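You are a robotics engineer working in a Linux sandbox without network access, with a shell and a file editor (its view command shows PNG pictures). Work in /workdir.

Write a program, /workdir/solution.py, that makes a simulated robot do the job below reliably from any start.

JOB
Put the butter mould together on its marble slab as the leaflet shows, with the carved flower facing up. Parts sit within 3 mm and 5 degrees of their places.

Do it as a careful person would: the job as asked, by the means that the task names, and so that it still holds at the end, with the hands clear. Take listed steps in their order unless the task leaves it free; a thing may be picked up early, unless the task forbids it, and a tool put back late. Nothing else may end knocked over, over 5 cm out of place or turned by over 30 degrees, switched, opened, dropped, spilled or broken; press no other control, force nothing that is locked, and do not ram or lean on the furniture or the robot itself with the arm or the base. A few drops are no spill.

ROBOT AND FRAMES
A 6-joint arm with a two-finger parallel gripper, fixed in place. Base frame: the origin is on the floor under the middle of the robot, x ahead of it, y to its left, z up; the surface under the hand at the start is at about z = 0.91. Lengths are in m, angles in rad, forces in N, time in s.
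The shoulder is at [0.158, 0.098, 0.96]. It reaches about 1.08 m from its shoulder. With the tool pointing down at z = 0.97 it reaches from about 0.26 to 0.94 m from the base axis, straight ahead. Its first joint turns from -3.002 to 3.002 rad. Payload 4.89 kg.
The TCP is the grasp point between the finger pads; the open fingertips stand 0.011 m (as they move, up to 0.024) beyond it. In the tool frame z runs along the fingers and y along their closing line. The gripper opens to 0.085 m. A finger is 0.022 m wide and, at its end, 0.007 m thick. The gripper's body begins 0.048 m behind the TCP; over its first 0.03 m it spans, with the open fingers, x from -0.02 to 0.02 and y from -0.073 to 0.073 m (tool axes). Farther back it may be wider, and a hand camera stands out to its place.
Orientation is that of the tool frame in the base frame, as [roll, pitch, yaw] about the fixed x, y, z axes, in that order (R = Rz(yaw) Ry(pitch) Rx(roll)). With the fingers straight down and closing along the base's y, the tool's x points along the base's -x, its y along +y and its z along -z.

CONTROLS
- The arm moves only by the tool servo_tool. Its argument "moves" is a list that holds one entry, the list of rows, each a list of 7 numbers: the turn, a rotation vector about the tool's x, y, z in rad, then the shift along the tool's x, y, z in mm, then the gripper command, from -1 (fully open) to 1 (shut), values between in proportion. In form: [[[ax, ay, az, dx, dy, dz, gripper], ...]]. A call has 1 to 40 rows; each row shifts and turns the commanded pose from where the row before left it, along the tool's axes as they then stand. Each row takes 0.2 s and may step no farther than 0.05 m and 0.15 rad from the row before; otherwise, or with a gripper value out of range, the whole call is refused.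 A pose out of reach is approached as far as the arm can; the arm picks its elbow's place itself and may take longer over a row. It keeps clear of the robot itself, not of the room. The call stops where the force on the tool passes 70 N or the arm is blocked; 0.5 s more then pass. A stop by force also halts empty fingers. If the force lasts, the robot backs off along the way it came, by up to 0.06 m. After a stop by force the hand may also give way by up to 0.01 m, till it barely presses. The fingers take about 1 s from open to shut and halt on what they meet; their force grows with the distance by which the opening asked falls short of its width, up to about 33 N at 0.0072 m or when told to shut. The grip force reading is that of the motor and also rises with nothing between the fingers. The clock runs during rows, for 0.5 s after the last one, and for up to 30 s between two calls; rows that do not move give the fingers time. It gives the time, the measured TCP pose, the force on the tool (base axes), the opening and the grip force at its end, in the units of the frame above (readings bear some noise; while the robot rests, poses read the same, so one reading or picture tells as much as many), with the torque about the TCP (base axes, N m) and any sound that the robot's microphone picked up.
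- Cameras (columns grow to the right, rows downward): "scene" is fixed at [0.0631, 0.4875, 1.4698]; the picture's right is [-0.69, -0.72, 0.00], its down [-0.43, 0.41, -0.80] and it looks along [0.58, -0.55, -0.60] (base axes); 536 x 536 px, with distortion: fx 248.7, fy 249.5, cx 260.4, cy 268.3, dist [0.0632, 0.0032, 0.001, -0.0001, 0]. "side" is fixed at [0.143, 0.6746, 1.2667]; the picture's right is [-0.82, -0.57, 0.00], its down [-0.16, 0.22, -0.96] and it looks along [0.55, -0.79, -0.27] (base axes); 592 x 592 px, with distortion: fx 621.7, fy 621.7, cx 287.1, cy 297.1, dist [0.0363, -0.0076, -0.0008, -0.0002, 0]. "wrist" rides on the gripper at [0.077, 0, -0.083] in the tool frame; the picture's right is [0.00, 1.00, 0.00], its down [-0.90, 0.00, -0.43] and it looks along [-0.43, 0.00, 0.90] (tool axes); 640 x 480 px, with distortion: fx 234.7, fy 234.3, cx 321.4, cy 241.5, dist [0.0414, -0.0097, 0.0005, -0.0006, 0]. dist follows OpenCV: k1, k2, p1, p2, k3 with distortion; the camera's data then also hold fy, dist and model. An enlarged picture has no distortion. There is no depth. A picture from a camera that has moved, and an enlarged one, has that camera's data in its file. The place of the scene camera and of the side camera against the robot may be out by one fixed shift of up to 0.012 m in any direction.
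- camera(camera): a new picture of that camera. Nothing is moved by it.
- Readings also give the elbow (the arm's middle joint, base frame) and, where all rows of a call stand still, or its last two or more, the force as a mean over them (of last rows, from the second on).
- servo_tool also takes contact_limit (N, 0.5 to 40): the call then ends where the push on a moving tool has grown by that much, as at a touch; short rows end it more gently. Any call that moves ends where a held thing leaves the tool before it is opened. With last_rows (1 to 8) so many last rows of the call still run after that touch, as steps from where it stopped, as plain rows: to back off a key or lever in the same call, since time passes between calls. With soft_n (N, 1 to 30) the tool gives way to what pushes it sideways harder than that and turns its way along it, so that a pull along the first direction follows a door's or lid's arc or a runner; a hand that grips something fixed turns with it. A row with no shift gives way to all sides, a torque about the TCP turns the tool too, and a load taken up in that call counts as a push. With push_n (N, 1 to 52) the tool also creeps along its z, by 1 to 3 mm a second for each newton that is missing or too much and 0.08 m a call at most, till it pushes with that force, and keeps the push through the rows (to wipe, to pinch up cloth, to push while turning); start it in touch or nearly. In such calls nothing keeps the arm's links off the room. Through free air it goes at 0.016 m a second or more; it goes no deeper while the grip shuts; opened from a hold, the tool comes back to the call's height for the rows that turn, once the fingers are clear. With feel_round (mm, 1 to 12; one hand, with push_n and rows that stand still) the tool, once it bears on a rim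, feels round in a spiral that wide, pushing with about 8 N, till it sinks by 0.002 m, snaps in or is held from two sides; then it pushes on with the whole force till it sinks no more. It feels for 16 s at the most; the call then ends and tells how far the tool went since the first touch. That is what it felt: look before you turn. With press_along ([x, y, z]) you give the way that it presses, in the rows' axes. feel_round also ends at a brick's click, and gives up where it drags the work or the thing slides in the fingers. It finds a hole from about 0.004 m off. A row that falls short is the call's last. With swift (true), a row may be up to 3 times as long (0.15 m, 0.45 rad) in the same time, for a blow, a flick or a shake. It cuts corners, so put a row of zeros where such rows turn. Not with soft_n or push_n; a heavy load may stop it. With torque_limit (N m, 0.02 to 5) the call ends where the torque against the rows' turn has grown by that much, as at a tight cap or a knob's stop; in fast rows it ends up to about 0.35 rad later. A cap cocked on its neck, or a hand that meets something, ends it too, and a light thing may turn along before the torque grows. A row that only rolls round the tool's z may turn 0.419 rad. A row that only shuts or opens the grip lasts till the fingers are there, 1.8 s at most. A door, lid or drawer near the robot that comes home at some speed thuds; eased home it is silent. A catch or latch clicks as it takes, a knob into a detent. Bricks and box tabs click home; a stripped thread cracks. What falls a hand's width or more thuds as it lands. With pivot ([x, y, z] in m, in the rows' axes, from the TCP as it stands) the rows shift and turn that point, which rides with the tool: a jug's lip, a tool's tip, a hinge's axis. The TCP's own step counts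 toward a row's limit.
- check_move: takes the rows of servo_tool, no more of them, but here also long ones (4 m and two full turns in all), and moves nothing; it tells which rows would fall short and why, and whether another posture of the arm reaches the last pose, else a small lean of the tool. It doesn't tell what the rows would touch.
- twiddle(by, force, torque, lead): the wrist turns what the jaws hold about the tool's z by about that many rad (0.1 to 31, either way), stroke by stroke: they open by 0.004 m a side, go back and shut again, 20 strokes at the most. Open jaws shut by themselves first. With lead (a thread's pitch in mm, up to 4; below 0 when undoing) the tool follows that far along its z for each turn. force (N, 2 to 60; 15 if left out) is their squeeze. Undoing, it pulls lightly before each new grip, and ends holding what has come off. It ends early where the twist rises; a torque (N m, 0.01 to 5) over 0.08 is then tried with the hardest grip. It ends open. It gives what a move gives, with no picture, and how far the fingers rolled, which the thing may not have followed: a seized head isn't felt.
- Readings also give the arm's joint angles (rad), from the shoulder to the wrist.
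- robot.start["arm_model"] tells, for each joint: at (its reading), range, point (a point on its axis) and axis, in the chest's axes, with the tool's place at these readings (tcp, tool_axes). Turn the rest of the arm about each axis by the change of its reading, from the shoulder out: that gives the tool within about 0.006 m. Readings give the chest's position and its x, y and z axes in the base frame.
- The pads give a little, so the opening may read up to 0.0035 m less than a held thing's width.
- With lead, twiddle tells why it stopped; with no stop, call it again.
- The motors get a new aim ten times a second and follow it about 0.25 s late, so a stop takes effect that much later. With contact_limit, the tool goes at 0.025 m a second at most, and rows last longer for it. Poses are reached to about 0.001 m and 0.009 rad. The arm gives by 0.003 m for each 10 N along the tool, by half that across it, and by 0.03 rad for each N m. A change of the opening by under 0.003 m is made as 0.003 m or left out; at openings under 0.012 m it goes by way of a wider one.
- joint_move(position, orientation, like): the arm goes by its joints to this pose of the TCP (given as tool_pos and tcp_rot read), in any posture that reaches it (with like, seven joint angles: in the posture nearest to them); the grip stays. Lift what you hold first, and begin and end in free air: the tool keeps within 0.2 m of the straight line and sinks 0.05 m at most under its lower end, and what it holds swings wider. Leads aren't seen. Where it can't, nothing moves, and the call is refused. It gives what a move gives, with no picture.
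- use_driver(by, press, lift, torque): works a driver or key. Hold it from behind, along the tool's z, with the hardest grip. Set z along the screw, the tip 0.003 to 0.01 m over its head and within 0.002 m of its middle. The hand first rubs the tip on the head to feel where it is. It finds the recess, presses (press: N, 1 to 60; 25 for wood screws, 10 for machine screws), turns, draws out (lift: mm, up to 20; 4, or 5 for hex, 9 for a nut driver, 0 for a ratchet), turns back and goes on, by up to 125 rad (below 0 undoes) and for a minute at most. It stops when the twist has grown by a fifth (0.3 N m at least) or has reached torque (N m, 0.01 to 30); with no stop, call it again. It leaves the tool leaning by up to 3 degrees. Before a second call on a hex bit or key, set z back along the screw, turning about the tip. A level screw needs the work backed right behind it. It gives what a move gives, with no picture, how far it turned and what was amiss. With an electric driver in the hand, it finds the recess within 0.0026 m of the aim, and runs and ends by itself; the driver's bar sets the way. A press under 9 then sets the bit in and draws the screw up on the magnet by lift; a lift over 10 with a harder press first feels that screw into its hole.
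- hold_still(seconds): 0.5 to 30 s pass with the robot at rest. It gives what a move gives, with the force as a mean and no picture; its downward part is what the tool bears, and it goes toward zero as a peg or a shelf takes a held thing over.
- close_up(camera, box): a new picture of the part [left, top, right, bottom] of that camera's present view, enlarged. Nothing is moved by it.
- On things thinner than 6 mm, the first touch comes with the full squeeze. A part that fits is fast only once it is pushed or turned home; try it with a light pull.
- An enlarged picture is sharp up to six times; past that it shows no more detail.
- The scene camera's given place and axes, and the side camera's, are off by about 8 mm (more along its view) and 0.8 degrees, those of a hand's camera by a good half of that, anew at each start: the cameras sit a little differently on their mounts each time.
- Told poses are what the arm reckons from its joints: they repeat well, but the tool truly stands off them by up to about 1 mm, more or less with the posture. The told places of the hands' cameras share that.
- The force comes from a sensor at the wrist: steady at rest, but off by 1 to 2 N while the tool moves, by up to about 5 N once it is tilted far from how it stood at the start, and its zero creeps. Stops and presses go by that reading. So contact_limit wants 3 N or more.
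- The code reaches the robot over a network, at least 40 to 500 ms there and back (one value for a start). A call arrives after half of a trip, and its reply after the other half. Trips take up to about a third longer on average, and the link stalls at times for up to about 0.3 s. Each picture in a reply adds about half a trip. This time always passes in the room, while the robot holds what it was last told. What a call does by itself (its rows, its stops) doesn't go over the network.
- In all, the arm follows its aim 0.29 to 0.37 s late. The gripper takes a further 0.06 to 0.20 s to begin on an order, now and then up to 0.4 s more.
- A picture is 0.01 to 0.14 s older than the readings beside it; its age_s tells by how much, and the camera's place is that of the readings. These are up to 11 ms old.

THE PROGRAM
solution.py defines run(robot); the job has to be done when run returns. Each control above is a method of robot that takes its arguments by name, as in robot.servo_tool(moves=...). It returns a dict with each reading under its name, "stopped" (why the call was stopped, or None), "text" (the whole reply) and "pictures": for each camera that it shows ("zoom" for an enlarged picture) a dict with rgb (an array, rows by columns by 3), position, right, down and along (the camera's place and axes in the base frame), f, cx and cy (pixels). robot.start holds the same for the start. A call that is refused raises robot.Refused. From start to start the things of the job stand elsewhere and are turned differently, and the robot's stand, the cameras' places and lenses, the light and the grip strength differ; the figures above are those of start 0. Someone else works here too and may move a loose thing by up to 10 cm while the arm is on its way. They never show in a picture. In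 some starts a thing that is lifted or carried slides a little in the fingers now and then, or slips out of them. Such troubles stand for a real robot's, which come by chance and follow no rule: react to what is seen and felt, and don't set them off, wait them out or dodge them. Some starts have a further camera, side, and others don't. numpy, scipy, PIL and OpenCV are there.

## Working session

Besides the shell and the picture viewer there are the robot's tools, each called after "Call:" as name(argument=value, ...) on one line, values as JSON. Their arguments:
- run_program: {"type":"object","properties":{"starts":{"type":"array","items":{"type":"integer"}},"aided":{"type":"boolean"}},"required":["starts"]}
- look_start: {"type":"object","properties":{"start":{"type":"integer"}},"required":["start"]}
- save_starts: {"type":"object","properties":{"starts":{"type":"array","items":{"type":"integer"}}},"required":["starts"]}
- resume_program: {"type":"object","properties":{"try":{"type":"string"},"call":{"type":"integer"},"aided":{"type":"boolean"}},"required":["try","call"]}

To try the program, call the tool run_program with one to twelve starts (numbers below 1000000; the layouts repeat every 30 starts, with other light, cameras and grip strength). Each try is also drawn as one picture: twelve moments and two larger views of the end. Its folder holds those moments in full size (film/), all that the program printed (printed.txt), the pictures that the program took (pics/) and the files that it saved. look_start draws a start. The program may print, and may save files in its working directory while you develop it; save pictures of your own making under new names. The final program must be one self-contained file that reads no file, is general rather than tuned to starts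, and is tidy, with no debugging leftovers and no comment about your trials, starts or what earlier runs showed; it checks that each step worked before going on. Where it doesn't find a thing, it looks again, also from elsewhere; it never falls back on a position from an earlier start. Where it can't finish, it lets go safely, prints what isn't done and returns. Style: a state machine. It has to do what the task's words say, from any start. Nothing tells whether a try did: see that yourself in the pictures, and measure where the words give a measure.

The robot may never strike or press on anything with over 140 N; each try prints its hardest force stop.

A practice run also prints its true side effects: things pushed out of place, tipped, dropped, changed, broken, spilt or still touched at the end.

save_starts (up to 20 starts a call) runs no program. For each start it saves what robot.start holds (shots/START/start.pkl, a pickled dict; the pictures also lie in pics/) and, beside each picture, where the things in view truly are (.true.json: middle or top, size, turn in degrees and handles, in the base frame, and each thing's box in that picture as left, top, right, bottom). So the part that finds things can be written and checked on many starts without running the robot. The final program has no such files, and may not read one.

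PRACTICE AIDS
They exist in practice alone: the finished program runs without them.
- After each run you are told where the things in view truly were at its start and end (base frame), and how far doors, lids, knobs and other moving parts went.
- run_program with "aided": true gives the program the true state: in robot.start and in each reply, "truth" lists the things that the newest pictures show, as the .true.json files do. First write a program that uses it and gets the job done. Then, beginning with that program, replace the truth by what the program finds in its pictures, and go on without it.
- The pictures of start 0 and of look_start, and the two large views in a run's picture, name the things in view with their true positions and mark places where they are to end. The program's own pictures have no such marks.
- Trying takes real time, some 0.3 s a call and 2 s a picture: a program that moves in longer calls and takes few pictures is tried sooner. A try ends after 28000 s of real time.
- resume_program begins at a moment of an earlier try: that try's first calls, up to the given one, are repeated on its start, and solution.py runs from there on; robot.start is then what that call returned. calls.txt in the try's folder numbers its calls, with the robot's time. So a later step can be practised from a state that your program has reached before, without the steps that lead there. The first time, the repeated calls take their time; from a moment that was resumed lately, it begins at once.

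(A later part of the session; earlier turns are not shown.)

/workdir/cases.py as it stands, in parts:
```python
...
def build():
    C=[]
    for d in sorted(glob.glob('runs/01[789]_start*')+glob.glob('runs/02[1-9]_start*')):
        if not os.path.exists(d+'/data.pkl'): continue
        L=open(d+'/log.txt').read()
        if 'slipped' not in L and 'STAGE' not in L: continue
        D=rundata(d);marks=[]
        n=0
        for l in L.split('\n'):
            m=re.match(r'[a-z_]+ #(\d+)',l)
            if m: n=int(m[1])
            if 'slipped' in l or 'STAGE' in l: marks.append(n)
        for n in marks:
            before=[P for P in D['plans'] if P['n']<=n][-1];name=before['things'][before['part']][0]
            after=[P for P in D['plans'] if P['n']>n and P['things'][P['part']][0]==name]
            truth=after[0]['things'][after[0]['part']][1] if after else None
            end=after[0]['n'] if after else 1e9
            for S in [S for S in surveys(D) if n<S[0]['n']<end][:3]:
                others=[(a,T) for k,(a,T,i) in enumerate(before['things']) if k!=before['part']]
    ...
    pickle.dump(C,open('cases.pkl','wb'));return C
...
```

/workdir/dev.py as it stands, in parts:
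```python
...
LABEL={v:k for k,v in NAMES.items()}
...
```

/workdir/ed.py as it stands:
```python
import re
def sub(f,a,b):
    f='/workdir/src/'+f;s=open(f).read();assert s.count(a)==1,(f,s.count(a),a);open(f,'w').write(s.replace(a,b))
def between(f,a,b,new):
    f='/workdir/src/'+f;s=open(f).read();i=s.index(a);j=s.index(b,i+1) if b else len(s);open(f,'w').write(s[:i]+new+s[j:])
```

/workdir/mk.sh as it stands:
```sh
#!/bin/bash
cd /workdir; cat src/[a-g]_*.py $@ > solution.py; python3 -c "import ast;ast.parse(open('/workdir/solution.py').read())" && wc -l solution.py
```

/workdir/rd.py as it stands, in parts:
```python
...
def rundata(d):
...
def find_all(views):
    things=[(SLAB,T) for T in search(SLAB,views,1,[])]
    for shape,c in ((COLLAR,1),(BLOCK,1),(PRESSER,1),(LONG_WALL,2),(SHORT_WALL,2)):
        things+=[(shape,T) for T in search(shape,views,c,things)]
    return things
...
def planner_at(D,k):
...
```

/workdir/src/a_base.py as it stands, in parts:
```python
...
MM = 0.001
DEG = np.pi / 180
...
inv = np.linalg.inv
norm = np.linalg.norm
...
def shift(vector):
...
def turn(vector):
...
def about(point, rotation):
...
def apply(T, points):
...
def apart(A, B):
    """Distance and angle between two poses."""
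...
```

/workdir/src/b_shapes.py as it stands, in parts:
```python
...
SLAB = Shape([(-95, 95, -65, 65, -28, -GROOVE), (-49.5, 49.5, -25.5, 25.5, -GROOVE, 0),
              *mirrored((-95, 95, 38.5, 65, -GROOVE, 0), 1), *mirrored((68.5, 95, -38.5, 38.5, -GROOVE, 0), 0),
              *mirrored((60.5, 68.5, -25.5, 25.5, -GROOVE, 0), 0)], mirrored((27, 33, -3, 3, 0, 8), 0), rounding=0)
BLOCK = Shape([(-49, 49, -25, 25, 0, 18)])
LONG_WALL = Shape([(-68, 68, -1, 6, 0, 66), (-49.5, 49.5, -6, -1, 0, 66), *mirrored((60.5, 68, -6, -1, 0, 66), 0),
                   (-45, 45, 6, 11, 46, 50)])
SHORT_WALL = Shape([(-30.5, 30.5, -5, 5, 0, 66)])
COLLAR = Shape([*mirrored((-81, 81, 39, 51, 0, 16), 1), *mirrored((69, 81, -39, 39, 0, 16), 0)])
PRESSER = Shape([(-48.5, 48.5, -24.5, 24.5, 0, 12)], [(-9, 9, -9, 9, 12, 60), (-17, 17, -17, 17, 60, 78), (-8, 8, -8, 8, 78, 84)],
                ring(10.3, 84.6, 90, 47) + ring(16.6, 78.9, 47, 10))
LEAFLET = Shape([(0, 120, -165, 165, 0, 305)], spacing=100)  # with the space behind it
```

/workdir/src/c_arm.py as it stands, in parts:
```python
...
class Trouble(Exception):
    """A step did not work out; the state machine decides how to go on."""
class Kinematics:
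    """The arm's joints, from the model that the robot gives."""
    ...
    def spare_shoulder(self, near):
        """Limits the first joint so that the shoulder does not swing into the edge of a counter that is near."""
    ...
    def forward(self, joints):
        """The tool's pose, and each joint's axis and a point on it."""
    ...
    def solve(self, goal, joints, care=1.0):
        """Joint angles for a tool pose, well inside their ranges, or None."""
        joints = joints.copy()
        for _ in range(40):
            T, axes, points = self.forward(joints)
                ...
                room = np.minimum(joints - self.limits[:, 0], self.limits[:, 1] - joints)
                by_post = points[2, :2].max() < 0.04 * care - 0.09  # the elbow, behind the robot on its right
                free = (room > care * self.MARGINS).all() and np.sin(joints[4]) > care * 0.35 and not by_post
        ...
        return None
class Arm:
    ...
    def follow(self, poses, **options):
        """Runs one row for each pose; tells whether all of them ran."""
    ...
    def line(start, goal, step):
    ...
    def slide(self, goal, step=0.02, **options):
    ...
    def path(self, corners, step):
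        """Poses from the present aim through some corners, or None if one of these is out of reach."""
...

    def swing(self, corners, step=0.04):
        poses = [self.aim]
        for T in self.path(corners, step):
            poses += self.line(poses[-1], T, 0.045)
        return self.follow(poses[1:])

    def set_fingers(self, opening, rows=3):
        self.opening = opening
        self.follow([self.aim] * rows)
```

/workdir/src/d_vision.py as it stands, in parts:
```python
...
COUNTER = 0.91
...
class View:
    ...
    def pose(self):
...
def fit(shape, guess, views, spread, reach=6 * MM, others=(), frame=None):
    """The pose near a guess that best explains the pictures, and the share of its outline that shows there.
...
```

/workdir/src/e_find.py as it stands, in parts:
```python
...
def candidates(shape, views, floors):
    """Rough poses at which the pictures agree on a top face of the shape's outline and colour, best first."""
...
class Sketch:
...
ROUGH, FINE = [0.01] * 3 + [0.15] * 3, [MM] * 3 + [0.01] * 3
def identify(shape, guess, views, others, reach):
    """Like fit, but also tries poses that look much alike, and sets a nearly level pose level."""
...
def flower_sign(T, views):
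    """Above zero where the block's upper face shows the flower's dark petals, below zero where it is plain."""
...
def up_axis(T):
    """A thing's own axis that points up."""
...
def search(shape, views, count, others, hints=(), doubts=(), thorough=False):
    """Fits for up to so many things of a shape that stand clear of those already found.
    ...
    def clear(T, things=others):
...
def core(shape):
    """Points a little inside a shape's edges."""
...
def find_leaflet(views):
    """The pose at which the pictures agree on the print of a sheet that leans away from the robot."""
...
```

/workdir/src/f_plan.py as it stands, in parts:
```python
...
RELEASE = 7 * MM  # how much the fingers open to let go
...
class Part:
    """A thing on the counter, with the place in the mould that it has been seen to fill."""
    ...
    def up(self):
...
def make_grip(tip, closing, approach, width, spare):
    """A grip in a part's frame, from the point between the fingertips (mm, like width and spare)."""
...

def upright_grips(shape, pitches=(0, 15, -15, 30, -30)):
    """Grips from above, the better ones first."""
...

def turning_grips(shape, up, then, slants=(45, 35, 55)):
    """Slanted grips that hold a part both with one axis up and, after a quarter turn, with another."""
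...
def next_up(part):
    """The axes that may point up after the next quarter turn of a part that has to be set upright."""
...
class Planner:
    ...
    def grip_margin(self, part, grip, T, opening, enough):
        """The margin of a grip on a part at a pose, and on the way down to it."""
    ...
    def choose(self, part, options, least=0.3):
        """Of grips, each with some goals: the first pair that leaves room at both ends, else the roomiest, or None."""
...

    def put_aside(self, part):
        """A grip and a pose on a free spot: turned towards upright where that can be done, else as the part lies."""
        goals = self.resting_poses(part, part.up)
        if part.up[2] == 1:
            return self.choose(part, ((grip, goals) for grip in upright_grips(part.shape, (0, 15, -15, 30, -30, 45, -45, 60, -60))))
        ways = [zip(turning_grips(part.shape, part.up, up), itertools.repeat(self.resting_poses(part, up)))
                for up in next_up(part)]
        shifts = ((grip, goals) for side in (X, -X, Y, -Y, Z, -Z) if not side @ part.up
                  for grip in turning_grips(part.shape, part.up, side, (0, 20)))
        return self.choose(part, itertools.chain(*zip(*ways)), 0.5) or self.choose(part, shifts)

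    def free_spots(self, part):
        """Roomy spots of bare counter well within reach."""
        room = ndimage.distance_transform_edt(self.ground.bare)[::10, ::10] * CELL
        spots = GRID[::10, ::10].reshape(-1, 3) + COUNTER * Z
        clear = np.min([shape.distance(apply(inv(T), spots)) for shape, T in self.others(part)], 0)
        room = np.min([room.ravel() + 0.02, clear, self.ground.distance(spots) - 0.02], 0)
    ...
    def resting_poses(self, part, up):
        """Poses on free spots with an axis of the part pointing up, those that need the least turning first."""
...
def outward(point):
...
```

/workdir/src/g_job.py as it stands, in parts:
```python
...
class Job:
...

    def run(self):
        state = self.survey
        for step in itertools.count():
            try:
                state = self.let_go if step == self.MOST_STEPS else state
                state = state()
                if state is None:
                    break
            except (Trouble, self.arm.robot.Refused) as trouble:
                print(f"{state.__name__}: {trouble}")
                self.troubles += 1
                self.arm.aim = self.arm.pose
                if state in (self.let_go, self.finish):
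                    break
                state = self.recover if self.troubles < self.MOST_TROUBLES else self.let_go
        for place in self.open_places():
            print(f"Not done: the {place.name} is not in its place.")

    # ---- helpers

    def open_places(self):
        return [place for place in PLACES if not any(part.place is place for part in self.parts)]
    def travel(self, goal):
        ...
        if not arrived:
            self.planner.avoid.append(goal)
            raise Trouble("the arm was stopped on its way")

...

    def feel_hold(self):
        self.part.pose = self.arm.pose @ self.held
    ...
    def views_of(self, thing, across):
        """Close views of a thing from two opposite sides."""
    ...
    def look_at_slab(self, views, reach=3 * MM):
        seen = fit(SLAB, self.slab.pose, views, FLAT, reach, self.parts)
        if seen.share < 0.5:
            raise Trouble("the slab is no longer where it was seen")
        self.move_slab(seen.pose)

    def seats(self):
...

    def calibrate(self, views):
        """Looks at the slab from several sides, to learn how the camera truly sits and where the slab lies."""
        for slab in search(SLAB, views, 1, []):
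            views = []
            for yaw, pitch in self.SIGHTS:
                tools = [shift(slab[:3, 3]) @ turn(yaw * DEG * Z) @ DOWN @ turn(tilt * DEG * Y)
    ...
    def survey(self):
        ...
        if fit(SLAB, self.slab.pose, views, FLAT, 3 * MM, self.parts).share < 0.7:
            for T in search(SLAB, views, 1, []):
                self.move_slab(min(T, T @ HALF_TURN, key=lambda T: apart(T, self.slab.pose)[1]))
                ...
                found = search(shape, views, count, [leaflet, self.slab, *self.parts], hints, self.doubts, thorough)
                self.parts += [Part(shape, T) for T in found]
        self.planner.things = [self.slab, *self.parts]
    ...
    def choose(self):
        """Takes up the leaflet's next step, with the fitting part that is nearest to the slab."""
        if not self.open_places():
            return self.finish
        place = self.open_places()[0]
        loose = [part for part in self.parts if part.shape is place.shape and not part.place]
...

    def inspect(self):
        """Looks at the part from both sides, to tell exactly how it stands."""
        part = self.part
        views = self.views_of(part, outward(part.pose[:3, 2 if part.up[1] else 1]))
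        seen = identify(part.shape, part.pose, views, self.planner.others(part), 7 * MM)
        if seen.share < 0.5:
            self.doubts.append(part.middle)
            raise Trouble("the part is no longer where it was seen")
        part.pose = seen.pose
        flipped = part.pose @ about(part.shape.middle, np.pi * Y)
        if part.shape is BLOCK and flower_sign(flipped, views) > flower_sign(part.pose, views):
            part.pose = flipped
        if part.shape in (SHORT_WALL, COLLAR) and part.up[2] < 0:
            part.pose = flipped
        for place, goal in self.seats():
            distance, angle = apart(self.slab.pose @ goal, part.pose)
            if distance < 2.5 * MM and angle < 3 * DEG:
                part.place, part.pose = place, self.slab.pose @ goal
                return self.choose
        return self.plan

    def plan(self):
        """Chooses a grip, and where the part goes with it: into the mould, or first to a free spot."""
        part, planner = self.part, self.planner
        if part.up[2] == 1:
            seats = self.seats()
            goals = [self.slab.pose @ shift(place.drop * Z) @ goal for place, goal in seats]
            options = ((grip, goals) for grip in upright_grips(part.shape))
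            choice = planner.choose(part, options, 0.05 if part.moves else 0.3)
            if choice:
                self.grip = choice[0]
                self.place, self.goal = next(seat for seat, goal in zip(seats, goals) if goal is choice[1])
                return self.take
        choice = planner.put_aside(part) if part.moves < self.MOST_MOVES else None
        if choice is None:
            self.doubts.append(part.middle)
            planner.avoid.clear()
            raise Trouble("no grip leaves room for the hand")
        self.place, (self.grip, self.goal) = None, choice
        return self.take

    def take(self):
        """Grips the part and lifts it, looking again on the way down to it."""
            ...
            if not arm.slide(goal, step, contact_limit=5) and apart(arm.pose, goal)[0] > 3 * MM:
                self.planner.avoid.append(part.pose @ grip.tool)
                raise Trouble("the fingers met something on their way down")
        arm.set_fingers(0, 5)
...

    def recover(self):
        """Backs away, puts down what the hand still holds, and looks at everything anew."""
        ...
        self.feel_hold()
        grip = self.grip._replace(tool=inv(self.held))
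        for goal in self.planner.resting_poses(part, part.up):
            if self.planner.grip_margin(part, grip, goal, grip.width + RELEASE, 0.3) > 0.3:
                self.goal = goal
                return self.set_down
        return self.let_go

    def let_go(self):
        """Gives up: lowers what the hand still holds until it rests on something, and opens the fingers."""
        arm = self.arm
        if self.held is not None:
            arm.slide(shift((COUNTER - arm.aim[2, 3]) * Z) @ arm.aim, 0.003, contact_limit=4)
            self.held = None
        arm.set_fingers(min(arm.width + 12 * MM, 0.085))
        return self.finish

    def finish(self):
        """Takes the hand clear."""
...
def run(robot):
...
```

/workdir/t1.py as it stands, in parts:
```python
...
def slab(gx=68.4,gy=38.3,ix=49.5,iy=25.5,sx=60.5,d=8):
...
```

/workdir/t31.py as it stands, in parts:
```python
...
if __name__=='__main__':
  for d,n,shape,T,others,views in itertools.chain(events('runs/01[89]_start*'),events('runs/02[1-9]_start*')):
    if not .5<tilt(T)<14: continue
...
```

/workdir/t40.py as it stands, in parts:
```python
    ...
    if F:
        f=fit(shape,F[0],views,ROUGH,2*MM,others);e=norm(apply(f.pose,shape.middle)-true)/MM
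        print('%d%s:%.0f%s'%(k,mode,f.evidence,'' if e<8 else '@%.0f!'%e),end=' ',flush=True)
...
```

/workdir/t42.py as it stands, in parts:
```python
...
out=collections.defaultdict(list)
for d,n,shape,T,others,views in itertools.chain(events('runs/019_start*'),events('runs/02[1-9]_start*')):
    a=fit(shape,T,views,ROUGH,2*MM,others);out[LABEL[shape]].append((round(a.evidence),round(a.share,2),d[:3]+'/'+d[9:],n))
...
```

```bash
cd /workdir && cp -r src src_old5 && cat > e1.py <<'EOF'
from ed import *
# search returns fits
sub('g_job.py','''        for slab in search(SLAB, views, 1, []):
            views = []
''','''        for slab, _, _ in search(SLAB, views, 1, []):
            views = []
''')
sub('g_job.py','for T in search(SLAB, views, 1, []):','for T, _, _ in search(SLAB, views, 1, []):')
sub('g_job.py','self.parts += [Part(shape, T) for T in found]','self.parts += [Part(shape, seen.pose) for seen in found]')
between('g_job.py','    def run(self):','    # ---- helpers','''    def run(self):
        state = self.survey
        for _ in range(self.MOST_STEPS):
            state = self.step(state)
            if state is None or self.troubles >= self.MOST_TROUBLES:
                break
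        self.step(self.let_go)
        self.step(self.finish)
        for place in self.open_places():
            print(f"Not done: the {place.name} is not in its place.")

    def step(self, state):
        try:
            return state()
        except (Trouble, ValueError, self.arm.robot.Refused) as trouble:
            print(f"{state.__name__}: {trouble}")
            self.troubles += 1
            self.arm.aim = self.arm.pose
            return self.recover

''')
sub('g_job.py','''        if not self.open_places():
            return self.finish
''','''        if not self.open_places():
            return None
''')
between('g_job.py','    def inspect(self):','    def take(self):','''    def inspect(self):
        """Looks at the part from both sides, to tell exactly how it stands."""
        part, others = self.part, self.planner.others(self.part)
        views = self.views_of(part, outward(part.pose[:3, 2 if part.up[1] else 1]))
        seen = identify(part.shape, part.pose, views, others, 7 * MM)
        if seen.share < 0.6:
            seen = max([seen, *search(part.shape, views, 1, others, thorough=True)], key=lambda f: f.evidence)
        if seen.share < 0.5 or seen.evidence < 50:
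            self.doubts.append(part.middle)
            raise Trouble("the part is no longer where it was seen")
        part.pose = seen.pose
        flipped = part.pose @ about(part.shape.middle, np.pi * Y)
        if part.shape is BLOCK and flower_sign(flipped, views) > flower_sign(part.pose, views):
            part.pose = flipped
        if part.shape in (SHORT_WALL, COLLAR) and part.pose[2, 2] < 0:
            part.pose = flipped
        for place, goal in self.seats():
            distance, angle = apart(self.slab.pose @ goal, part.pose)
            if distance < 2.5 * MM and angle < 3 * DEG:
                part.place, part.pose = place, self.slab.pose @ goal
                return self.choose
        return self.plan

    def plan(self):
        """Chooses a grip, and where the part goes with it: into the mould, or first to a free spot."""
        part, planner = self.part, self.planner
        if part.pose[2, 2] > 0.5:
            seats = self.seats()
            goals = [self.slab.pose @ shift(place.drop * Z) @ goal for place, goal in seats]
            options = ((grip, goals) for grip in upright_grips(part.shape))
            choice = planner.choose(part, options, 0.05 if part.moves else 0.3)
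            if choice:
                self.grip = choice[0]
                self.place, self.goal = next(seat for seat, goal in zip(seats, goals) if goal is choice[1])
                return self.take
        choice = planner.put_aside(part) if part.moves < self.MOST_MOVES else None
        if choice is None:
            self.doubts.append(part.middle)
            planner.avoid.clear()
            raise Trouble("no grip leaves room for the hand")
        self.place, (self.grip, self.goal) = None, choice
        return self.take

''')
sub('g_job.py','''            if seen.share < 0.5:
                raise Trouble("the part is no longer where it was seen")
            part.pose = seen.pose
            goal =''','''            if seen.share < 0.5:
                self.give_up_grip("the part is no longer where it was seen")
            part.pose = seen.pose
            goal =''')
sub('g_job.py','''                self.planner.avoid.append(part.pose @ grip.tool)
                raise Trouble("the fingers met something on their way down")''','''                self.give_up_grip("the fingers met something on their way down")''')
sub('g_job.py','''            self.planner.avoid.append(goal)
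            raise Trouble("the fingers did not close on the part as planned")''','''            self.give_up_grip("the fingers did not close on the part as planned")''')
sub('g_job.py','''    def feel_hold(self):''','''    def give_up_grip(self, reason):
        self.doubts.append(self.part.middle)
        self.planner.avoid.append(self.part.pose @ self.grip.tool)
        raise Trouble(reason)

    def feel_hold(self):''')
between('g_job.py','''        grip = self.grip._replace(tool=inv(self.held))''','''    def finish(self):''','''        grip = self.grip._replace(tool=inv(self.held))
        for goal in itertools.chain(*(self.planner.resting_poses(part, up) for up in (Z, part.up))):
            if self.planner.grip_margin(part, grip, goal, grip.width + RELEASE, 0.3) > 0.3:
                self.goal = goal
                return self.set_down
        return self.let_go

    def let_go(self):
        """Lowers what the hand still holds until it rests on something, and opens the fingers."""
        arm = self.arm
        if self.held is not None:
            arm.slide(shift((COUNTER - arm.aim[2, 3]) * Z) @ arm.aim, 0.003, contact_limit=4)
            self.held = None
        arm.set_fingers(min(arm.width + 12 * MM, 0.085))
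        return self.survey

''')
# arm
sub('c_arm.py','by_post = points[2, :2].max() < 0.04 * care - 0.09  # the elbow, behind the robot on its right',
 'by_post = points[2, 0] < 0.03 and points[2, 1] < 0.05 * care - 0.095  # the elbow, behind on the right')
between('c_arm.py','    def swing(self','    def set_fingers','''    def swing(self, corners, step=0.04):
        """Goes through some corners. Where it is stopped, it backs off a little the way it came."""
        poses = [self.aim]
        for T in self.path(corners, step):
            poses += self.line(poses[-1], T, 0.045)
        if self.follow(poses[1:]):
            return True
        passed = np.argmin([np.dot(apart(self.pose, T), (1, 0.2)) for T in poses])
        self.slide(poses[max(passed - 3, 0)])
        return False

''')
# planner
between('f_plan.py','def upright_grips(','def turning_grips','''def upright_grips(shape, awkward=False):
    """Grips from above, the better ones first; if asked, also awkward ones that only do for moving a part aside."""
    spots, width, spares = {
        BLOCK: ([(x, 0, 5) for x in (0, 15, -15, 28, -28)], 50, (16, 9)),
        LONG_WALL: ([(x, 0, 55.5) for x in (20, 0, 32, -20, -32) + (56, -56) * awkward], 12, (16, 8)),
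        SHORT_WALL: ([(0, 0, 44), (0, 0, 50)], 10, (16, 7)),
        COLLAR: ([(0, 45, 6), (0, -45, 6)], 12, (16, 8)),
        PRESSER: ([(0, 0, 62)], 35, (20,))}[shape]
    crosswise = {COLLAR: [(0, 75, 6), (0, -75, 6)], PRESSER: spots}.get(shape, []) * awkward
    spots = [(spot, 0) for spot in spots] + [(spot, np.pi / 2) for spot in crosswise]
    pitches = np.array((0, 15, -15, 30, -30) + (45, -45, 60, -60) * awkward) * DEG
    for pitch, (spot, yaw), spare in itertools.product(pitches, spots, spares):
        tip = spot + 11 * abs(np.sin(pitch)) * Z
        grip = make_grip(tip, -Y, -np.cos(pitch) * Z - np.sin(pitch) * X, width, spare)
        for side in (0, np.pi):
            yield grip._replace(tool=turn((yaw + side) * Z) @ grip.tool)


''')
between('f_plan.py','    def put_aside(','    def free_spots','''    def put_aside(self, part):
        """A grip and a pose on a free spot: upright, or a quarter turn nearer to that, or else as the part lies."""
        def options(grips, up):
            return zip(grips, itertools.repeat(self.resting_poses(part, up)))

        lying = part.up[2] != 1 and part.shape is not COLLAR
        if part.pose[2, 2] > 0.3 or not lying:
            choice = self.choose(part, options(upright_grips(part.shape, awkward=True), Z))
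            if choice or not lying:
                return choice
        turns = zip(*(options(turning_grips(part.shape, part.up, up), up) for up in next_up(part)))
        sides = [side for side in (X, -X, Y, -Y, Z, -Z) if not side @ part.up]
        shifts = itertools.chain(*(turning_grips(part.shape, part.up, side, (0, 20)) for side in sides))
        return self.choose(part, itertools.chain(*turns), 0.5) or self.choose(part, options(shifts, part.up))

''')
EOF
python3 e1.py && grep -n "about(shape.middle \* Z" src/*.py; sed -i 's/(SLAB,T) for T in search/(SLAB,T.pose) for T in search/; s/(shape,T) for T in search/(shape,T.pose) for T in search/' rd.py; sed -i 's/f=fit(shape,F\[0\],/f=fit(shape,F[0].pose,/' t40.py
cat > t43.py <<'EOF'
from t31 import *
# elbow positions of recorded tool poses under the new rule, and evidence of parts in their seats in check views
ev=collections.defaultdict(list);bad=collections.Counter();tot=0
for d in sorted(glob.glob('runs/019_start*')+glob.glob('runs/021_start*')):
    D=rundata(d);K=Kinematics(D['start']);K.spare_shoulder(False);j=np.array(D['start']['joint angles'])[K.used]
    for p in D['pics']:
        s=K.solve(p['tool'],j,0.0)
        tot+=1
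        if s is None: bad['none']+=1;continue
        j=s;e=K.forward(s)[2][2]
        if e[0]<.03 and e[1]<-.045: bad[(d[5:],p['state'],tuple((e[:2]/MM/10).round()*10))]+=1
    for n,name,guess,spread,reach,others,frame,T in D['fits']:
        ps=[p for p in D['pics'] if p['state']=='check' and n-5<=p['n']<=n][-2:]
        if len(ps)==2 and name!='SLAB' and ps[-1]['n']==n:
            f=identify(globals()[name],T,[D['view'](p) for p in ps],[(globals()[a],b) for a,b in others],7*MM)
            dd=apart(T,f.pose)
            ev[name].append((round(f.evidence),round(f.share,2),round(dd[0]/MM,1),round(dd[1]/DEG)))
print(tot,bad)
for k,v in ev.items(): print(k,len(v),[tuple(map(float,x)) for x in sorted(v)[:5]],'worst',[tuple(map(float,x)) for x in sorted(v,key=lambda x:-x[2])[:5]])
EOF
python3 t43.py
```

```text
1714 Counter({('019_start22', 'inspect', (np.float64(-110.0), np.float64(-90.0))): 1, ('021_start28', 'inspect', (np.float64(-40.0), np.float64(-60.0))): 1, ('021_start33', 'inspect', (np.float64(-70.0), np.float64(-50.0))): 1})
BLOCK 16 [(151.0, 0.76, 0.1, 1.0), (151.0, 0.76, 0.6, 0.0), (162.0, 0.77, 0.1, 1.0), (167.0, 0.8, 1.1, 0.0), (180.0, 0.82, 0.0, 0.0)] worst [(167.0, 0.8, 1.1, 0.0), (151.0, 0.76, 0.6, 0.0), (215.0, 0.95, 0.2, 1.0), (162.0, 0.77, 0.1, 1.0), (212.0, 0.96, 0.1, 0.0)]
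LONG_WALL 32 [(165.0, 0.82, 2.2, 1.0), (193.0, 0.94, 0.4, 0.0), (203.0, 0.84, 0.7, 1.0), (209.0, 0.85, 1.3, 1.0), (214.0, 0.78, 1.0, 1.0)] worst [(218.0, 0.82, 2.4, 1.0), (165.0, 0.82, 2.2, 1.0), (209.0, 0.85, 1.3, 1.0), (289.0, 0.89, 1.1, 1.0), (225.0, 0.8, 1.1, 1.0)]
SHORT_WALL 31 [(74.0, 0.87, 0.2, 0.0), (74.0, 0.87, 0.3, 0.0), (76.0, 0.86, 46.7, 90.0), (76.0, 0.87, 0.2, 0.0), (76.0, 0.89, 0.3, 0.0)] worst [(76.0, 0.86, 46.7, 90.0), (79.0, 0.82, 1.1, 0.0), (80.0, 0.83, 1.1, 0.0), (82.0, 0.88, 0.7, 1.0), (77.0, 0.82, 0.6, 0.0)]
COLLAR 15 [(416.0, 0.74, 0.0, 0.0), (457.0, 0.75, 0.0, 0.0), (463.0, 0.8, 0.1, 0.0), (466.0, 0.79, 0.1, 0.0), (513.0, 0.91, 0.0, 0.0)] worst [(692.0, 0.98, 0.2, 0.0), (463.0, 0.8, 0.1, 0.0), (466.0, 0.79, 0.1, 0.0), (571.0, 0.99, 0.1, 1.0), (457.0, 0.75, 0.0, 0.0)]
PRESSER 15 [(44.0, 0.54, 2.3, 0.0), (72.0, 0.65, 0.5, 0.0), (83.0, 0.65, 0.3, 0.0), (88.0, 0.66, 1.4, 1.0), (91.0, 0.67, 0.5, 0.0)] worst [(44.0, 0.54, 2.3, 0.0), (88.0, 0.66, 1.4, 1.0), (102.0, 0.71, 0.6, 0.0), (72.0, 0.65, 0.5, 0.0), (91.0, 0.67, 0.5, 0.0)]
```

```bash
cd /workdir && cat > e2.py <<'EOF'
from ed import *
between('g_job.py','''        if seen.share < 0.5 or seen.evidence < 50:''','''    def plan(self):''','''        if any(self.fills(place, goal, views, 0.85 * seen.evidence) for place, goal in self.seats()):
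            return self.choose
        if seen.share < 0.5 or seen.evidence < 50:
            self.doubts.append(part.middle)
            raise Trouble("the part is no longer where it was seen")
        part.pose = seen.pose
        flipped = part.pose @ about(part.shape.middle, np.pi * Y)
        if part.shape is BLOCK and flower_sign(flipped, views) > flower_sign(part.pose, views):
            part.pose = flipped
        if part.shape in (SHORT_WALL, COLLAR) and part.pose[2, 2] < 0:
            part.pose = flipped
        return self.plan

''')
between('g_job.py','''        part = self.part
        part.pose = self.slab.pose @ self.goal
''','''    def recover(self):''','''        self.part.pose = self.slab.pose @ self.goal
        views = self.views_of(self.slab, outward(self.part.pose[:3, 1]))
        self.look_at_slab(views)
        if not self.fills(self.place, self.goal, views):
            raise Trouble(f"the {self.place.name} does not sit in its place")
        return self.choose

''')
sub('g_job.py','''    def calibrate(self, views):''','''    def fills(self, place, goal, views, evidence=0):
        """Whether the pictures show the part in a place, with so much evidence. If so, it counts as put there."""
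        part, seat = self.part, self.slab.pose @ goal
        seen = fit(part.shape, seat, views, [3 * MM] * 3 + [0.03] * 3, 2.4 * MM, self.planner.others(part))
        distance, angle = apart(seat, seen.pose)
        if seen.share > 0.5 and seen.evidence > evidence and distance < 2.8 * MM and angle < 3 * DEG:
            if part.shape is not BLOCK or flower_sign(seen.pose, views) > 0:
                part.place, part.pose = place, seat
        return part.place is place

    def calibrate(self, views):''')
EOF
python3 e2.py
cat > t44.py <<'EOF'
from t31 import *
out=[];P=[]
for d in sorted(glob.glob('runs/01[89]_start*')+glob.glob('runs/02[12]_start*')):
    D=rundata(d)
    for n,name,guess,spread,reach,others,frame,T in D['fits']:
        ps=[p for p in D['pics'] if p['state']=='check' and n-5<=p['n']<=n][-2:]
        if len(ps)==2 and name in('BLOCK','PRESSER') and ps[-1]['n']==n:
            V=[D['view'](p) for p in ps]
            if name=='BLOCK': out.append(flower_sign(T,V))
            else:
                f=fit(PRESSER,guess,V,spread,reach,[(globals()[a],b) for a,b in others]);dd=apart(guess,f.pose)
                P.append('%s:%.2f/%.0f/%.1f/%.1f'%(d[5:].replace('_start','/'),f.share,f.evidence,dd[0]/MM,dd[1]/DEG))
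print(np.sort(out));print(*P)
EOF
python3 t44.py
```

```text
[0.45 0.46 0.47 0.48 0.48 0.48 0.49 0.49 0.49 0.49 0.5  0.5  0.5  0.51 0.51 0.51 0.51 0.51 0.51 0.51 0.52 0.52 0.52 0.53 0.53 0.53 0.53 0.53 0.53 0.54]
018/13:0.69/95/1.5/0.3 018/15:0.76/118/1.0/0.1 018/16:0.66/86/1.1/0.2 018/17:0.65/83/0.8/0.5 018/18:0.68/92/1.5/0.4 018/19:0.70/100/1.1/0.4 018/6:0.67/91/1.3/0.1 019/20:0.62/63/1.6/0.3 019/21:0.64/79/0.8/0.4 019/22:0.74/111/0.6/0.1 019/23:0.70/98/1.1/0.3 019/24:0.66/87/0.7/0.5 019/25:0.78/125/0.5/0.2 019/26:0.68/93/1.3/0.5 019/27:0.75/116/1.3/0.3 021/28:0.72/106/1.5/0.3 021/29:0.67/90/1.0/0.4 021/30:0.58/61/1.6/0.4 021/33:0.73/96/1.6/0.5 021/34:0.65/83/1.0/0.3 021/35:0.64/81/1.1/0.3 021/37:0.74/111/1.0/0.1 022/47:0.67/90/1.1/0.2 022/48:0.72/106/1.0/0.4
```

```bash
cd /workdir && cat > t45.py <<'EOF'
from rd import *
ds=sorted(glob.glob('runs/01[789]_start*')+glob.glob('runs/02[12]_start*'))
for d in ds[int(sys.argv[1])::2]:
    D=rundata(d);views=D['survey'];t=time.time()
    if not D['plans']: continue
    old=[(globals()[n],T) for n,T,i in D['plans'][0]['things']]
    S=search(SLAB,views,1,[]);things=[(LEAFLET,find_leaflet(views)),(SLAB,S[0].pose)];msg=''
    for shape,c in ((COLLAR,1),(BLOCK,1),(PRESSER,1),(LONG_WALL,2),(SHORT_WALL,2)):
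        F=search(shape,views,c,things)
        if len(F)<c: msg+=' MISSING '+LABEL[shape]
        things+=[(shape,f.pose) for f in F]
    for s,T in things[1:]:
        e,U=min(((norm(apply(T,s.middle)-apply(U,s.middle)),U) for a,U in old if a is s),key=lambda x:x[0])
        if e>4*MM or abs(up_axis(T)@up_axis(U))<.5: msg+=' %s %.0f %s %s'%(LABEL[s],e/MM,up_axis(T),up_axis(U))
    print(d[5:].replace('_start','/'),msg or 'ok',end=' | ',flush=True)
print('%.0fs'%(time.time()-t))
EOF
export OMP_NUM_THREADS=1 OPENBLAS_NUM_THREADS=1; (python3 t45.py 0 > o0.txt 2>&1 & python3 t45.py 1 > o1.txt 2>&1; wait); cat o0.txt o1.txt
```

```text
017/10 ok | 017/12 ok | 017/3  MISSING long mould wall | 017/8  short mould wall 2 [0. 0. 1.] [-1. -0. -0.] short mould wall 62 [0. 0. 1.] [-1. -0. -0.] | 018/13 ok | 018/16  MISSING long mould wall | 018/18 ok | 018/21 ok | 019/20 ok | 019/22  MISSING long mould wall | 019/24  MISSING long mould wall | 019/26  MISSING long mould wall | 021/28 ok | 021/30 ok | 021/33  MISSING long mould wall | 021/35  MISSING long mould wall | 022/44  MISSING long mould wall | 022/47 ok | 022/58 ok | 27s
017/11  MISSING long mould wall short mould wall 3 [-1. -0. -0.] [0. 0. 1.] | 017/2 ok | Traceback (most recent call last):
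  File "/workdir/t45.py", line 4, in <module>
    D=rundata(d);views=D['survey'];t=time.time()
  File "/workdir/rd.py", line 4, in rundata
    D=pickle.load(open(d+'/data.pkl','rb'));m=Mount(D['mount'][0]);m.error,m.white=D['mount'][1:]
                  ~~~~^^^^^^^^^^^^^^^^^^^^
FileNotFoundError: [Errno 2] No such file or directory: 'runs/017_start6/data.pkl'
```

```bash
cd /workdir && cat > t46.py <<'EOF'
from rd import *
for d in ('runs/019_start22','runs/021_start33','runs/019_start24'):
    D=rundata(d);views=D['survey']
    old=[(globals()[n],T) for n,T,i in D['plans'][0]['things']]
    others=[(LEAFLET,find_leaflet(views))]+[o for o in old if o[0] not in(LONG_WALL,SHORT_WALL)]
    print(d,[(apply(T,s.middle)/MM).round() for s,T in old if s is LONG_WALL],'leaflet',others[0][1][:3,3])
    for T in candidates(LONG_WALL,views,COUNTER+np.array([0,.01]))[:8]:
        f=fit(LONG_WALL,T,views,ROUGH,8*MM,others)
        print((apply(f.pose,LONG_WALL.middle)/MM).round(),up_axis(f.pose),'%.2f %.0f'%(f.share,f.evidence),[round(o.distance(apply(inv(p)@f.pose,core(LONG_WALL))).min()/MM) for o,p in others])
EOF
python3 t46.py; diff <(sed -n '/^def search/,/^def find_leaflet/p' src_old4/e_find.py) /dev/null | head -50
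```

```text
runs/019_start22 [array([652.,  -3., 943.]), array([790.,   8., 953.])] leaflet [ 0.89 -0.01  0.91]
[652.  -3. 943.] [0. 0. 1.] 0.88 319 [217, 139, 169, 273, 255]
[790.  12. 953.] [0. 0. 1.] 0.67 182 [37, 220, 269, 362, 329]
[551. 358. 922.] [-0. -1. -0.] 0.24 -96 [333, 262, 78, 16, -5]
[561. 358. 927.] [-0. -1. -0.] 0.15 -137 [317, 267, 101, 12, -4]
[790.  12. 952.] [0. 0. 1.] 0.67 180 [37, 220, 269, 362, 329]
[787.  50. 954.] [0. 0. 1.] 0.39 -32 [41, 230, 247, 333, 297]
[952. 227. 985.] [1. 0. 0.] 0.43 -13 [37, 497, 433, 440, 363]
[772.   9. 953.] [0. 0. 1.] 0.59 118 [55, 202, 257, 352, 323]
runs/021_start33 [array([ 610., -280.,  924.]), array([ 639., -128.,  951.])] leaflet [ 0.91 -0.15  0.91]
[544. 189. 915.] [-0. -1. -0.] 0.12 -241 [351, 226, 64, 37, -2]
[ 595. -269.  919.] [-0. -1. -0.] 0.53 133 [242, -6, 153, 359, 351]
[ 626. -289.  919.] [-0. -1. -0.] 0.52 128 [210, 26, 185, 386, 372]
[ 611. -279.  919.] [-0. -1. -0.] 0.65 234 [226, 8, 169, 372, 361]
[540. 192. 924.] [-0. -1. -0.] 0.23 -113 [354, 228, 64, 34, -4]
[ 638. -124.  951.] [0. 0. 1.] 0.65 176 [201, 38, 112, 295, 274]
[ 620. -128.  949.] [0. 0. 1.] 0.57 136 [219, 19, 102, 292, 274]
[ 656. -119.  953.] [0. 0. 1.] 0.55 119 [184, 56, 123, 298, 273]
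runs/019_start24 [array([ 788., -224.,  944.]), array([ 942., -261.,  954.])] leaflet [ 0.99 -0.19  0.91]
[ 788. -224.  944.] [0. 0. 1.] 0.85 302 [184, 64, 142, 322, 274]
[ 937. -261.  954.] [0. 0. 1.] 0.59 23 [48, 223, 284, 429, 364]
[716. 164. 923.] [-0. -1. -0.] 0.35 -65 [286, 345, 85, 17, -4]
[716. 164. 923.] [-0. -1. -0.] 0.35 -62 [287, 345, 85, 17, -4]
[ 937. -261.  953.] [0. 0. 1.] 0.59 23 [48, 223, 284, 429, 364]
[885. -88. 952.] [0. 0. 1.] 0.42 -9 [40, 218, 153, 272, 213]
[ 901. -147.  952.] [0. 0. 1.] 0.40 -8 [25, 182, 174, 328, 272]
[ 941. -278.  953.] [0. 0. 1.] 0.49 -16 [42, 227, 296, 445, 382]
1,26d0
< def search(shape, views, count, others, thorough=False):
<     """The poses of up to so many things of a shape that stand clear of those already found.
< 
<     A thorough search also finds what has fallen: things that lie on others or lean against them.
<     """
<     def clear(T, things=others):
<         return all(other.distance(apply(inv(place) @ T, core(shape))).min() > 0 for other, place in things)
< 
<     floors = COUNTER + np.array([0, 10, 20, 30, 45, 62, 82] if thorough else [0, 10]) * MM
<     guesses = list(itertools.islice(filter(clear, candidates(shape, views, floors)), 8 * count))
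<     if thorough:
<         guesses += itertools.islice(filter(clear, tumbled(shape, views, others)), 30)
<     found = []
<     for best in sorted((fit(shape, T, views, ROUGH, 8 * MM, others) for T in guesses), key=lambda f: -f.share):
<         if best.share > (0.45 if thorough or shape is SLAB else 0.68) and len(found) < count:
<             if clear(best.pose, [*others, *found]):
<                 found.append((shape, identify(shape, best.pose, views, others, 4 * MM).pose))
<     return [T for _, T in found]
< 
< 
< def core(shape):
<     """Points a little inside a shape's edges."""
<     return shape.points - 4 * MM * (shape.faces_a + shape.faces_b)
< 
< 
< def find_leaflet(views):
```

```bash
cd /workdir && cat > e3.py <<'EOF'
from ed import *
between('e_find.py','''    for best in sorted(fits, key=rank):''','''    return found


def core''','''    for best in sorted(fits, key=rank):
        taken = [(shape, seen.pose) for seen in found]
        if len(found) < count and best.share > 0.45 and best.evidence > 10 and clear(best.pose, [*others, *taken]):
            best = identify(shape, best.pose, views, others, 4 * MM)
            if thorough or shape is SLAB or best.share > 0.68:
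                found.append(best)
''')
EOF
python3 e3.py; cat > t45.py <<'EOF'
from rd import *
import os
ds=[d for d in sorted(glob.glob('runs/01[789]_start*')+glob.glob('runs/02[1-9]_start*')) if os.path.exists(d+'/data.pkl')]
for d in ds[int(sys.argv[1])::2]:
    D=rundata(d);views=D['survey'];t=time.time()
    if not D['plans']: continue
    old=[(globals()[n],T) for n,T,i in D['plans'][0]['things']]
    S=search(SLAB,views,1,[]);things=[(LEAFLET,find_leaflet(views)),(SLAB,S[0].pose)];msg=''
    for th in (False,True):
      for shape,c in ((COLLAR,1),(BLOCK,1),(PRESSER,1),(LONG_WALL,2),(SHORT_WALL,2)):
        c-=sum(s is shape for s,T in things)
        if not c: continue
        F=search(shape,views,c,things,thorough=th)
        if len(F)<c: msg+=(' MISSING ' if th else ' q:')+LABEL[shape][:9]
        things+=[(shape,f.pose) for f in F]
    for s,T in things[1:]:
        e,U=min(((norm(apply(T,s.middle)-apply(U,s.middle)),U) for a,U in old if a is s),key=lambda x:x[0])
        if e>6*MM or abs(up_axis(T)@up_axis(U))<.5: msg+=' %s %.0f %s %s'%(LABEL[s][:9],e/MM,up_axis(T),up_axis(U))
    print(d[5:].replace('_start','/'),msg or 'ok',end=' | ',flush=True)
print('%.0fs'%(time.time()-t))
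EOF
export OMP_NUM_THREADS=1 OPENBLAS_NUM_THREADS=1; (timeout 570 python3 t45.py 0 > o0.txt 2>&1 & timeout 570 python3 t45.py 1 > o1.txt 2>&1; wait); cat o0.txt o1.txt
```

```text
017/10 ok | 017/12 ok | 017/3 ok | 017/9 ok | 018/15 ok | 018/17  short mou 3 [1. 0. 0.] [0. 0. 1.] | 018/19 ok | 018/6 ok | 019/21 ok | 019/23 ok | 019/25 ok | 019/27 ok | 021/29 ok | 021/32 ok | 021/34 ok | 021/37 ok | 017/11  short mou 3 [-1. -0. -0.] [0. 0. 1.] | 017/2 ok | 017/8  short mou 2 [0. 0. 1.] [-1. -0. -0.] short mou 62 [0. 0. 1.] [-1. -0. -0.] | 018/13 ok | 018/16 ok | 018/18 ok | 018/21 ok | 019/20 ok | 019/22 ok | 019/24 ok | 019/26 ok | 021/28 ok | 021/30 ok | 021/33 ok | 021/35 ok | 022/44 ok | 
```

```bash
cd /workdir && cat > t47.py <<'EOF'
from rd import *
import os
ds=[d for d in sorted(glob.glob('runs/019_start*')+glob.glob('runs/02[1-9]_start*')) if os.path.exists(d+'/data.pkl')]
for d in ds[int(sys.argv[1])::2]:
    D=rundata(d);out=''
    for k,P in enumerate(D['plans']):
        pl,part=planner_at(D,k)
        if part.pose[2,2]>.99: continue
        t=time.time();c=pl.put_aside(part)
        out+=' %s(z%.2f)%s/%.0fs'%(LABEL[part.shape].split()[0 if 'wall' in LABEL[part.shape] else -1],part.pose[2,2],'NONE' if c is None else '>z%.0f'%c[1][2,2],time.time()-t)
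    print(d[5:].replace('_start','/'),out,flush=True)
EOF
export OMP_NUM_THREADS=1 OPENBLAS_NUM_THREADS=1; (timeout 570 python3 t47.py 0 > o0.txt 2>&1 & timeout 570 python3 t47.py 1 > o1.txt 2>&1; wait); cat o0.txt o1.txt; ./mk.sh src/x_debug.py src/x_stage.py
```

```text
019/20 
019/22 
019/24 
019/26 
021/28 
021/30 
021/33  long(z-0.17)>z0/2s long(z-0.00)>z0/0s long(z0.00)>z1/0s
021/35 
022/44  collar(z-0.66)NONE/2s collar(z0.00)>z1/1s collar(z-0.00)>z1/1s collar(z-0.00)>z1/1s collar(z-0.00)>z1/1s collar(z0.00)>z1/1s collar(z-0.00)>z1/1s collar(z-0.00)>z1/1s collar(z-0.00)>z1/1s collar(z-0.00)>z1/1s collar(z0.00)>z1/1s collar(z-0.00)>z1/0s collar(z-0.00)>z1/1s collar(z-0.00)>z1/0s collar(z-0.00)>z1/0s collar(z-0.00)>z1/0s collar(z0.00)>z1/0s collar(z0.00)>z1/0s collar(z0.00)>z1/0s collar(z0.00)>z1/0s collar(z0.00)>z1/0s collar(z-0.00)>z1/0s collar(z-0.00)>z1/0s collar(z-0.00)>z1/0s collar(z-0.00)>z1/0s
022/47  long(z0.47)>z0/6s long(z-0.00)>z1/0s
022/58  block(z0.99)>z1/0s
019/21 
019/23 
019/25  short(z0.94)>z1/0s
019/27 
021/29 
021/32  short(z0.96)NONE/1s short(z0.02)NONE/4s
021/34  long(z0.09)>z0/0s long(z0.00)>z1/0s
021/37  short(z0.14)>z1/0s short(z-0.14)>z-1/0s short(z-0.14)>z-1/0s short(z-0.14)>z-1/0s short(z-0.14)>z-1/0s short(z-0.00)>z1/0s
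022/46  short(z0.69)>z1/0s collar(z0.98)>z1/1s
022/48  presser(z-0.12)>z1/0s
022/59 
1622 solution.py
```

Call:
run_program(starts=[58,59,44,46,32])

```text
start 58: the program ran to its end; ended at 860 s after 341 calls; force stops 0; side effects: none; picture: runs/023_start58/film.png
truly, at the start (base frame, m): marble slab middle [0.487, -0.201, 0.928], turned -21.0 degrees; long mould wall middle [0.767, -0.11, 0.953], turned -90.0 degrees; short mould wall middle [0.805, 0.06, 0.953], turned -90.0 degrees; long mould wall middle [0.635, -0.095, 0.943], turned -98.0 degrees; short mould wall middle [0.805, 0.0, 0.953], turned -90.0 degrees; carved flower block middle [0.513, 0.336, 0.929], turned -87.0 degrees; mould collar middle [0.558, 0.071, 0.926], turned -161.0 degrees; butter presser middle [0.595, 0.34, 0.962], turned -87.0 degrees; butter print board middle [0.559, 0.241, 0.915], turned -87.0 degrees
truly, at the end (base frame, m): marble slab middle [0.487, -0.201, 0.928], turned -21.0 degrees; long mould wall middle [0.5, -0.169, 0.959], turned 159.0 degrees; short mould wall middle [0.539, -0.221, 0.959], turned -21.0 degrees; long mould wall middle [0.475, -0.234, 0.959], turned -21.0 degrees; short mould wall middle [0.436, -0.182, 0.959], turned 159.0 degrees; carved flower block middle [0.487, -0.202, 0.947], turned -21.0 degrees; mould collar middle [0.488, -0.201, 0.984], turned -21.0 degrees; butter presser middle [0.487, -0.202, 0.998], turned -21.0 degrees; bread bin lid middle [0.81, -0.36, 1.119], turned 90.0 degrees; bread bin middle [0.81, -0.36, 1.002], turned 90.0 degrees; dog treat middle [0.589, -0.564, 0.928], turned -90.0 degrees; dog treat middle [0.537, -0.591, 0.928], turned -90.0 degrees; yellow cone middle [0.703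, -0.561, 0.945], turned -90.0 degrees; dog treat middle [0.641, -0.591, 0.928], turned -90.0 degrees; dog treat middle [0.589, -0.618, 0.928], turned -90.0 degrees; dog treat middle [0.537, -0.645, 0.928], turned -90.0 degrees
truly, parts that move: spice carousel turntable turns from 0 (shut) to 360 (open) degrees: 0 at the start, 0 to 0 on the way, 0 at the end; toaster browning dial turns from 0 (shut) to 250 (open) degrees: 100 at the start, 100 to 100 on the way, 100 at the end
line_up: staged
take: the part is no longer where it was seen
line_up: staged
troubles 3 cpu 136

start 59: the program ran to its end; ended at 772 s after 304 calls; force stops 0; side effects: none; picture: runs/023_start59/film.png
truly, at the start (base frame, m): marble slab middle [0.519, -0.165, 0.928], turned -41.0 degrees; long mould wall middle [0.72, -0.164, 0.943], turned 82.0 degrees; short mould wall middle [0.805, 0.01, 0.953], turned -90.0 degrees; long mould wall middle [0.843, -0.16, 0.953], turned 90.0 degrees; short mould wall middle [0.805, -0.05, 0.953], turned -90.0 degrees; carved flower block middle [0.576, 0.253, 0.929], turned -94.0 degrees; mould collar middle [0.562, 0.087, 0.928], turned -118.0 degrees; butter presser middle [0.658, 0.246, 0.962], turned -94.0 degrees; butter print board middle [0.609, 0.153, 0.915], turned -94.0 degrees
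truly, at the end (base frame, m): marble slab middle [0.519, -0.165, 0.928], turned -41.0 degrees; long mould wall middle [0.542, -0.139, 0.959], turned 139.0 degrees; short mould wall middle [0.561, -0.201, 0.959], turned -41.0 degrees; long mould wall middle [0.497, -0.191, 0.959], turned -41.0 degrees; short mould wall middle [0.478, -0.129, 0.959], turned 139.0 degrees; carved flower block middle [0.52, -0.165, 0.947], turned -41.0 degrees; mould collar middle [0.52, -0.165, 0.984], turned -41.0 degrees; butter presser middle [0.52, -0.165, 0.998], turned -41.0 degrees; bread bin lid middle [0.81, -0.41, 1.119], turned 90.0 degrees; bread bin middle [0.81, -0.41, 1.002], turned 90.0 degrees; dog treat middle [0.537, -0.641, 0.928], turned -90.0 degrees
truly, parts that move: spice carousel turntable turns from 0 (shut) to 360 (open) degrees: 0 at the start, 0 to 0 on the way, 0 at the end
line_up: staged
line_up: staged
troubles 2 cpu 115

start 44: the program ran to its end; ended at 876 s after 322 calls; force stops 0; side effects: none; picture: runs/023_start44/film.png
truly, at the start (base frame, m): marble slab middle [0.581, -0.109, 0.928], turned 5.0 degrees; long mould wall middle [0.824, 0.0, 0.953], turned -79.0 degrees; short mould wall middle [0.885, 0.046, 0.953], turned -88.0 degrees; long mould wall middle [0.928, -0.123, 0.953], turned 92.0 degrees; short mould wall middle [0.887, -0.014, 0.953], turned -88.0 degrees; carved flower block middle [0.661, 0.343, 0.929], turned -96.0 degrees; mould collar middle [0.699, 0.146, 0.928], turned -62.0 degrees; butter presser middle [0.742, 0.334, 0.962], turned -96.0 degrees
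truly, at the end (base frame, m): marble slab middle [0.581, -0.109, 0.928], turned 5.0 degrees; long mould wall middle [0.578, -0.074, 0.959], turned -175.0 degrees; short mould wall middle [0.526, -0.114, 0.959], turned -175.0 degrees; long mould wall middle [0.584, -0.143, 0.959], turned 5.0 degrees; short mould wall middle [0.636, -0.104, 0.959], turned -175.0 degrees; carved flower block middle [0.581, -0.11, 0.947], turned -175.0 degrees; mould collar middle [0.58, -0.109, 0.984], turned -175.0 degrees; butter presser middle [0.58, -0.109, 0.998], turned -176.0 degrees; bread bin lid middle [0.91, -0.36, 1.119], turned 90.0 degrees
truly, parts that move: spice carousel turntable turns from 0 (shut) to 360 (open) degrees: 0 at the start, 0 to 0 on the way, 0 at the end; toaster browning dial turns from 0 (shut) to 250 (open) degrees: 100 at the start, 100 to 100 on the way, 100 at the end; toaster lever slides from 0 (shut) to 76 (open) mm: -0 at the start, -0 to -0 on the way, -0 at the end
line_up: staged
line_up: staged
troubles 2 cpu 147

start 46: the program ran to its end; ended at 876 s after 350 calls; force stops 0; side effects: none; picture: runs/023_start46/film.png
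truly, at the start (base frame, m): marble slab middle [0.562, -0.25, 0.928], turned -179.0 degrees; long mould wall middle [0.656, -0.093, 0.943], turned 149.0 degrees; short mould wall middle [0.809, 0.07, 0.953], turned -81.0 degrees; long mould wall middle [0.872, -0.092, 0.953], turned 99.0 degrees; short mould wall middle [0.818, 0.011, 0.953], turned -81.0 degrees; carved flower block middle [0.511, 0.297, 0.929], turned -95.0 degrees; mould collar middle [0.417, 0.135, 0.924], turned -119.0 degrees; butter presser middle [0.592, 0.29, 0.962], turned -95.0 degrees; butter print board middle [0.543, 0.197, 0.915], turned -95.0 degrees
truly, at the end (base frame, m): marble slab middle [0.562, -0.25, 0.928], turned -179.0 degrees; long mould wall middle [0.561, -0.215, 0.959], turned -179.0 degrees; short mould wall middle [0.507, -0.252, 0.959], turned 1.0 degrees; long mould wall middle [0.563, -0.284, 0.959], turned 1.0 degrees; short mould wall middle [0.617, -0.249, 0.959], turned 1.0 degrees; carved flower block middle [0.563, -0.25, 0.947], turned 1.0 degrees; mould collar middle [0.562, -0.25, 0.984], turned 1.0 degrees; butter presser middle [0.562, -0.251, 0.998], turned 1.0 degrees; bread bin lid middle [0.86, -0.36, 1.119], turned 90.0 degrees
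truly, parts that move: spice carousel turntable turns from 0 (shut) to 360 (open) degrees: 0 at the start, 0 to 0 on the way, 0 at the end
line_up: staged
take: the part is no longer where it was seen
line_up: staged
troubles 3 cpu 140

start 32: the program ran to its end; ended at 844 s after 313 calls; force stops 0; side effects: none; picture: runs/023_start32/film.png
truly, at the start (base frame, m): marble slab middle [0.53, -0.27, 0.928], turned -84.0 degrees; long mould wall middle [0.603, -0.109, 0.943], turned 17.0 degrees; short mould wall middle [0.795, 0.005, 0.953], turned -89.0 degrees; long mould wall middle [0.793, -0.101, 0.953], turned -176.0 degrees; short mould wall middle [0.797, -0.055, 0.953], turned -89.0 degrees; carved flower block middle [0.53, 0.265, 0.929], turned -80.0 degrees; mould collar middle [0.497, 0.063, 0.925], turned -21.0 degrees; butter presser middle [0.61, 0.28, 0.962], turned -80.0 degrees; butter print board middle [0.587, 0.177, 0.915], turned -80.0 degrees; spice jar middle [0.841, 0.16, 0.983], turned -90.0 degrees; spice jar middle [0.861, 0.111, 0.983], turned -45.0 degrees
truly, at the end (base frame, m): marble slab middle [0.53, -0.27, 0.928], turned -84.0 degrees; long mould wall middle [0.495, -0.273, 0.959], turned -84.0 degrees; short mould wall middle [0.535, -0.324, 0.959], turned -84.0 degrees; long mould wall middle [0.565, -0.266, 0.959], turned 96.0 degrees; short mould wall middle [0.524, -0.215, 0.959], turned 96.0 degrees; carved flower block middle [0.531, -0.27, 0.947], turned -84.0 degrees; mould collar middle [0.53, -0.27, 0.984], turned -84.0 degrees; butter presser middle [0.531, -0.27, 0.998], turned -84.0 degrees; bread bin lid middle [0.81, -0.41, 1.119], turned 90.0 degrees; bread bin middle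 [0.81, -0.41, 1.002], turned 90.0 degrees; dog treat middle [0.589, -0.614, 0.928], turned -90.0 degrees; dog treat middle [0.537, -0.641, 0.928], turned -90.0 degrees
truly, parts that move: spice carousel turntable turns from 0 (shut) to 360 (open) degrees: 0 at the start, 0 to 0 on the way, 0 at the end; toaster cancel button slides from 0 (shut) to 2 (open) mm: -0 at the start, -0 to -0 on the way, -0 at the end; toaster lever slides from 0 (shut) to 76 (open) mm: -0 at the start, -0 to -0 on the way, -0 at the end; toaster browning dial turns from 0 (shut) to 250 (open) degrees: 100 at the start, 100 to 100 on the way, 100 at the end
check: the long wall does not sit in its place
carry: the part has slipped out of the fingers
troubles 2 cpu 138
```

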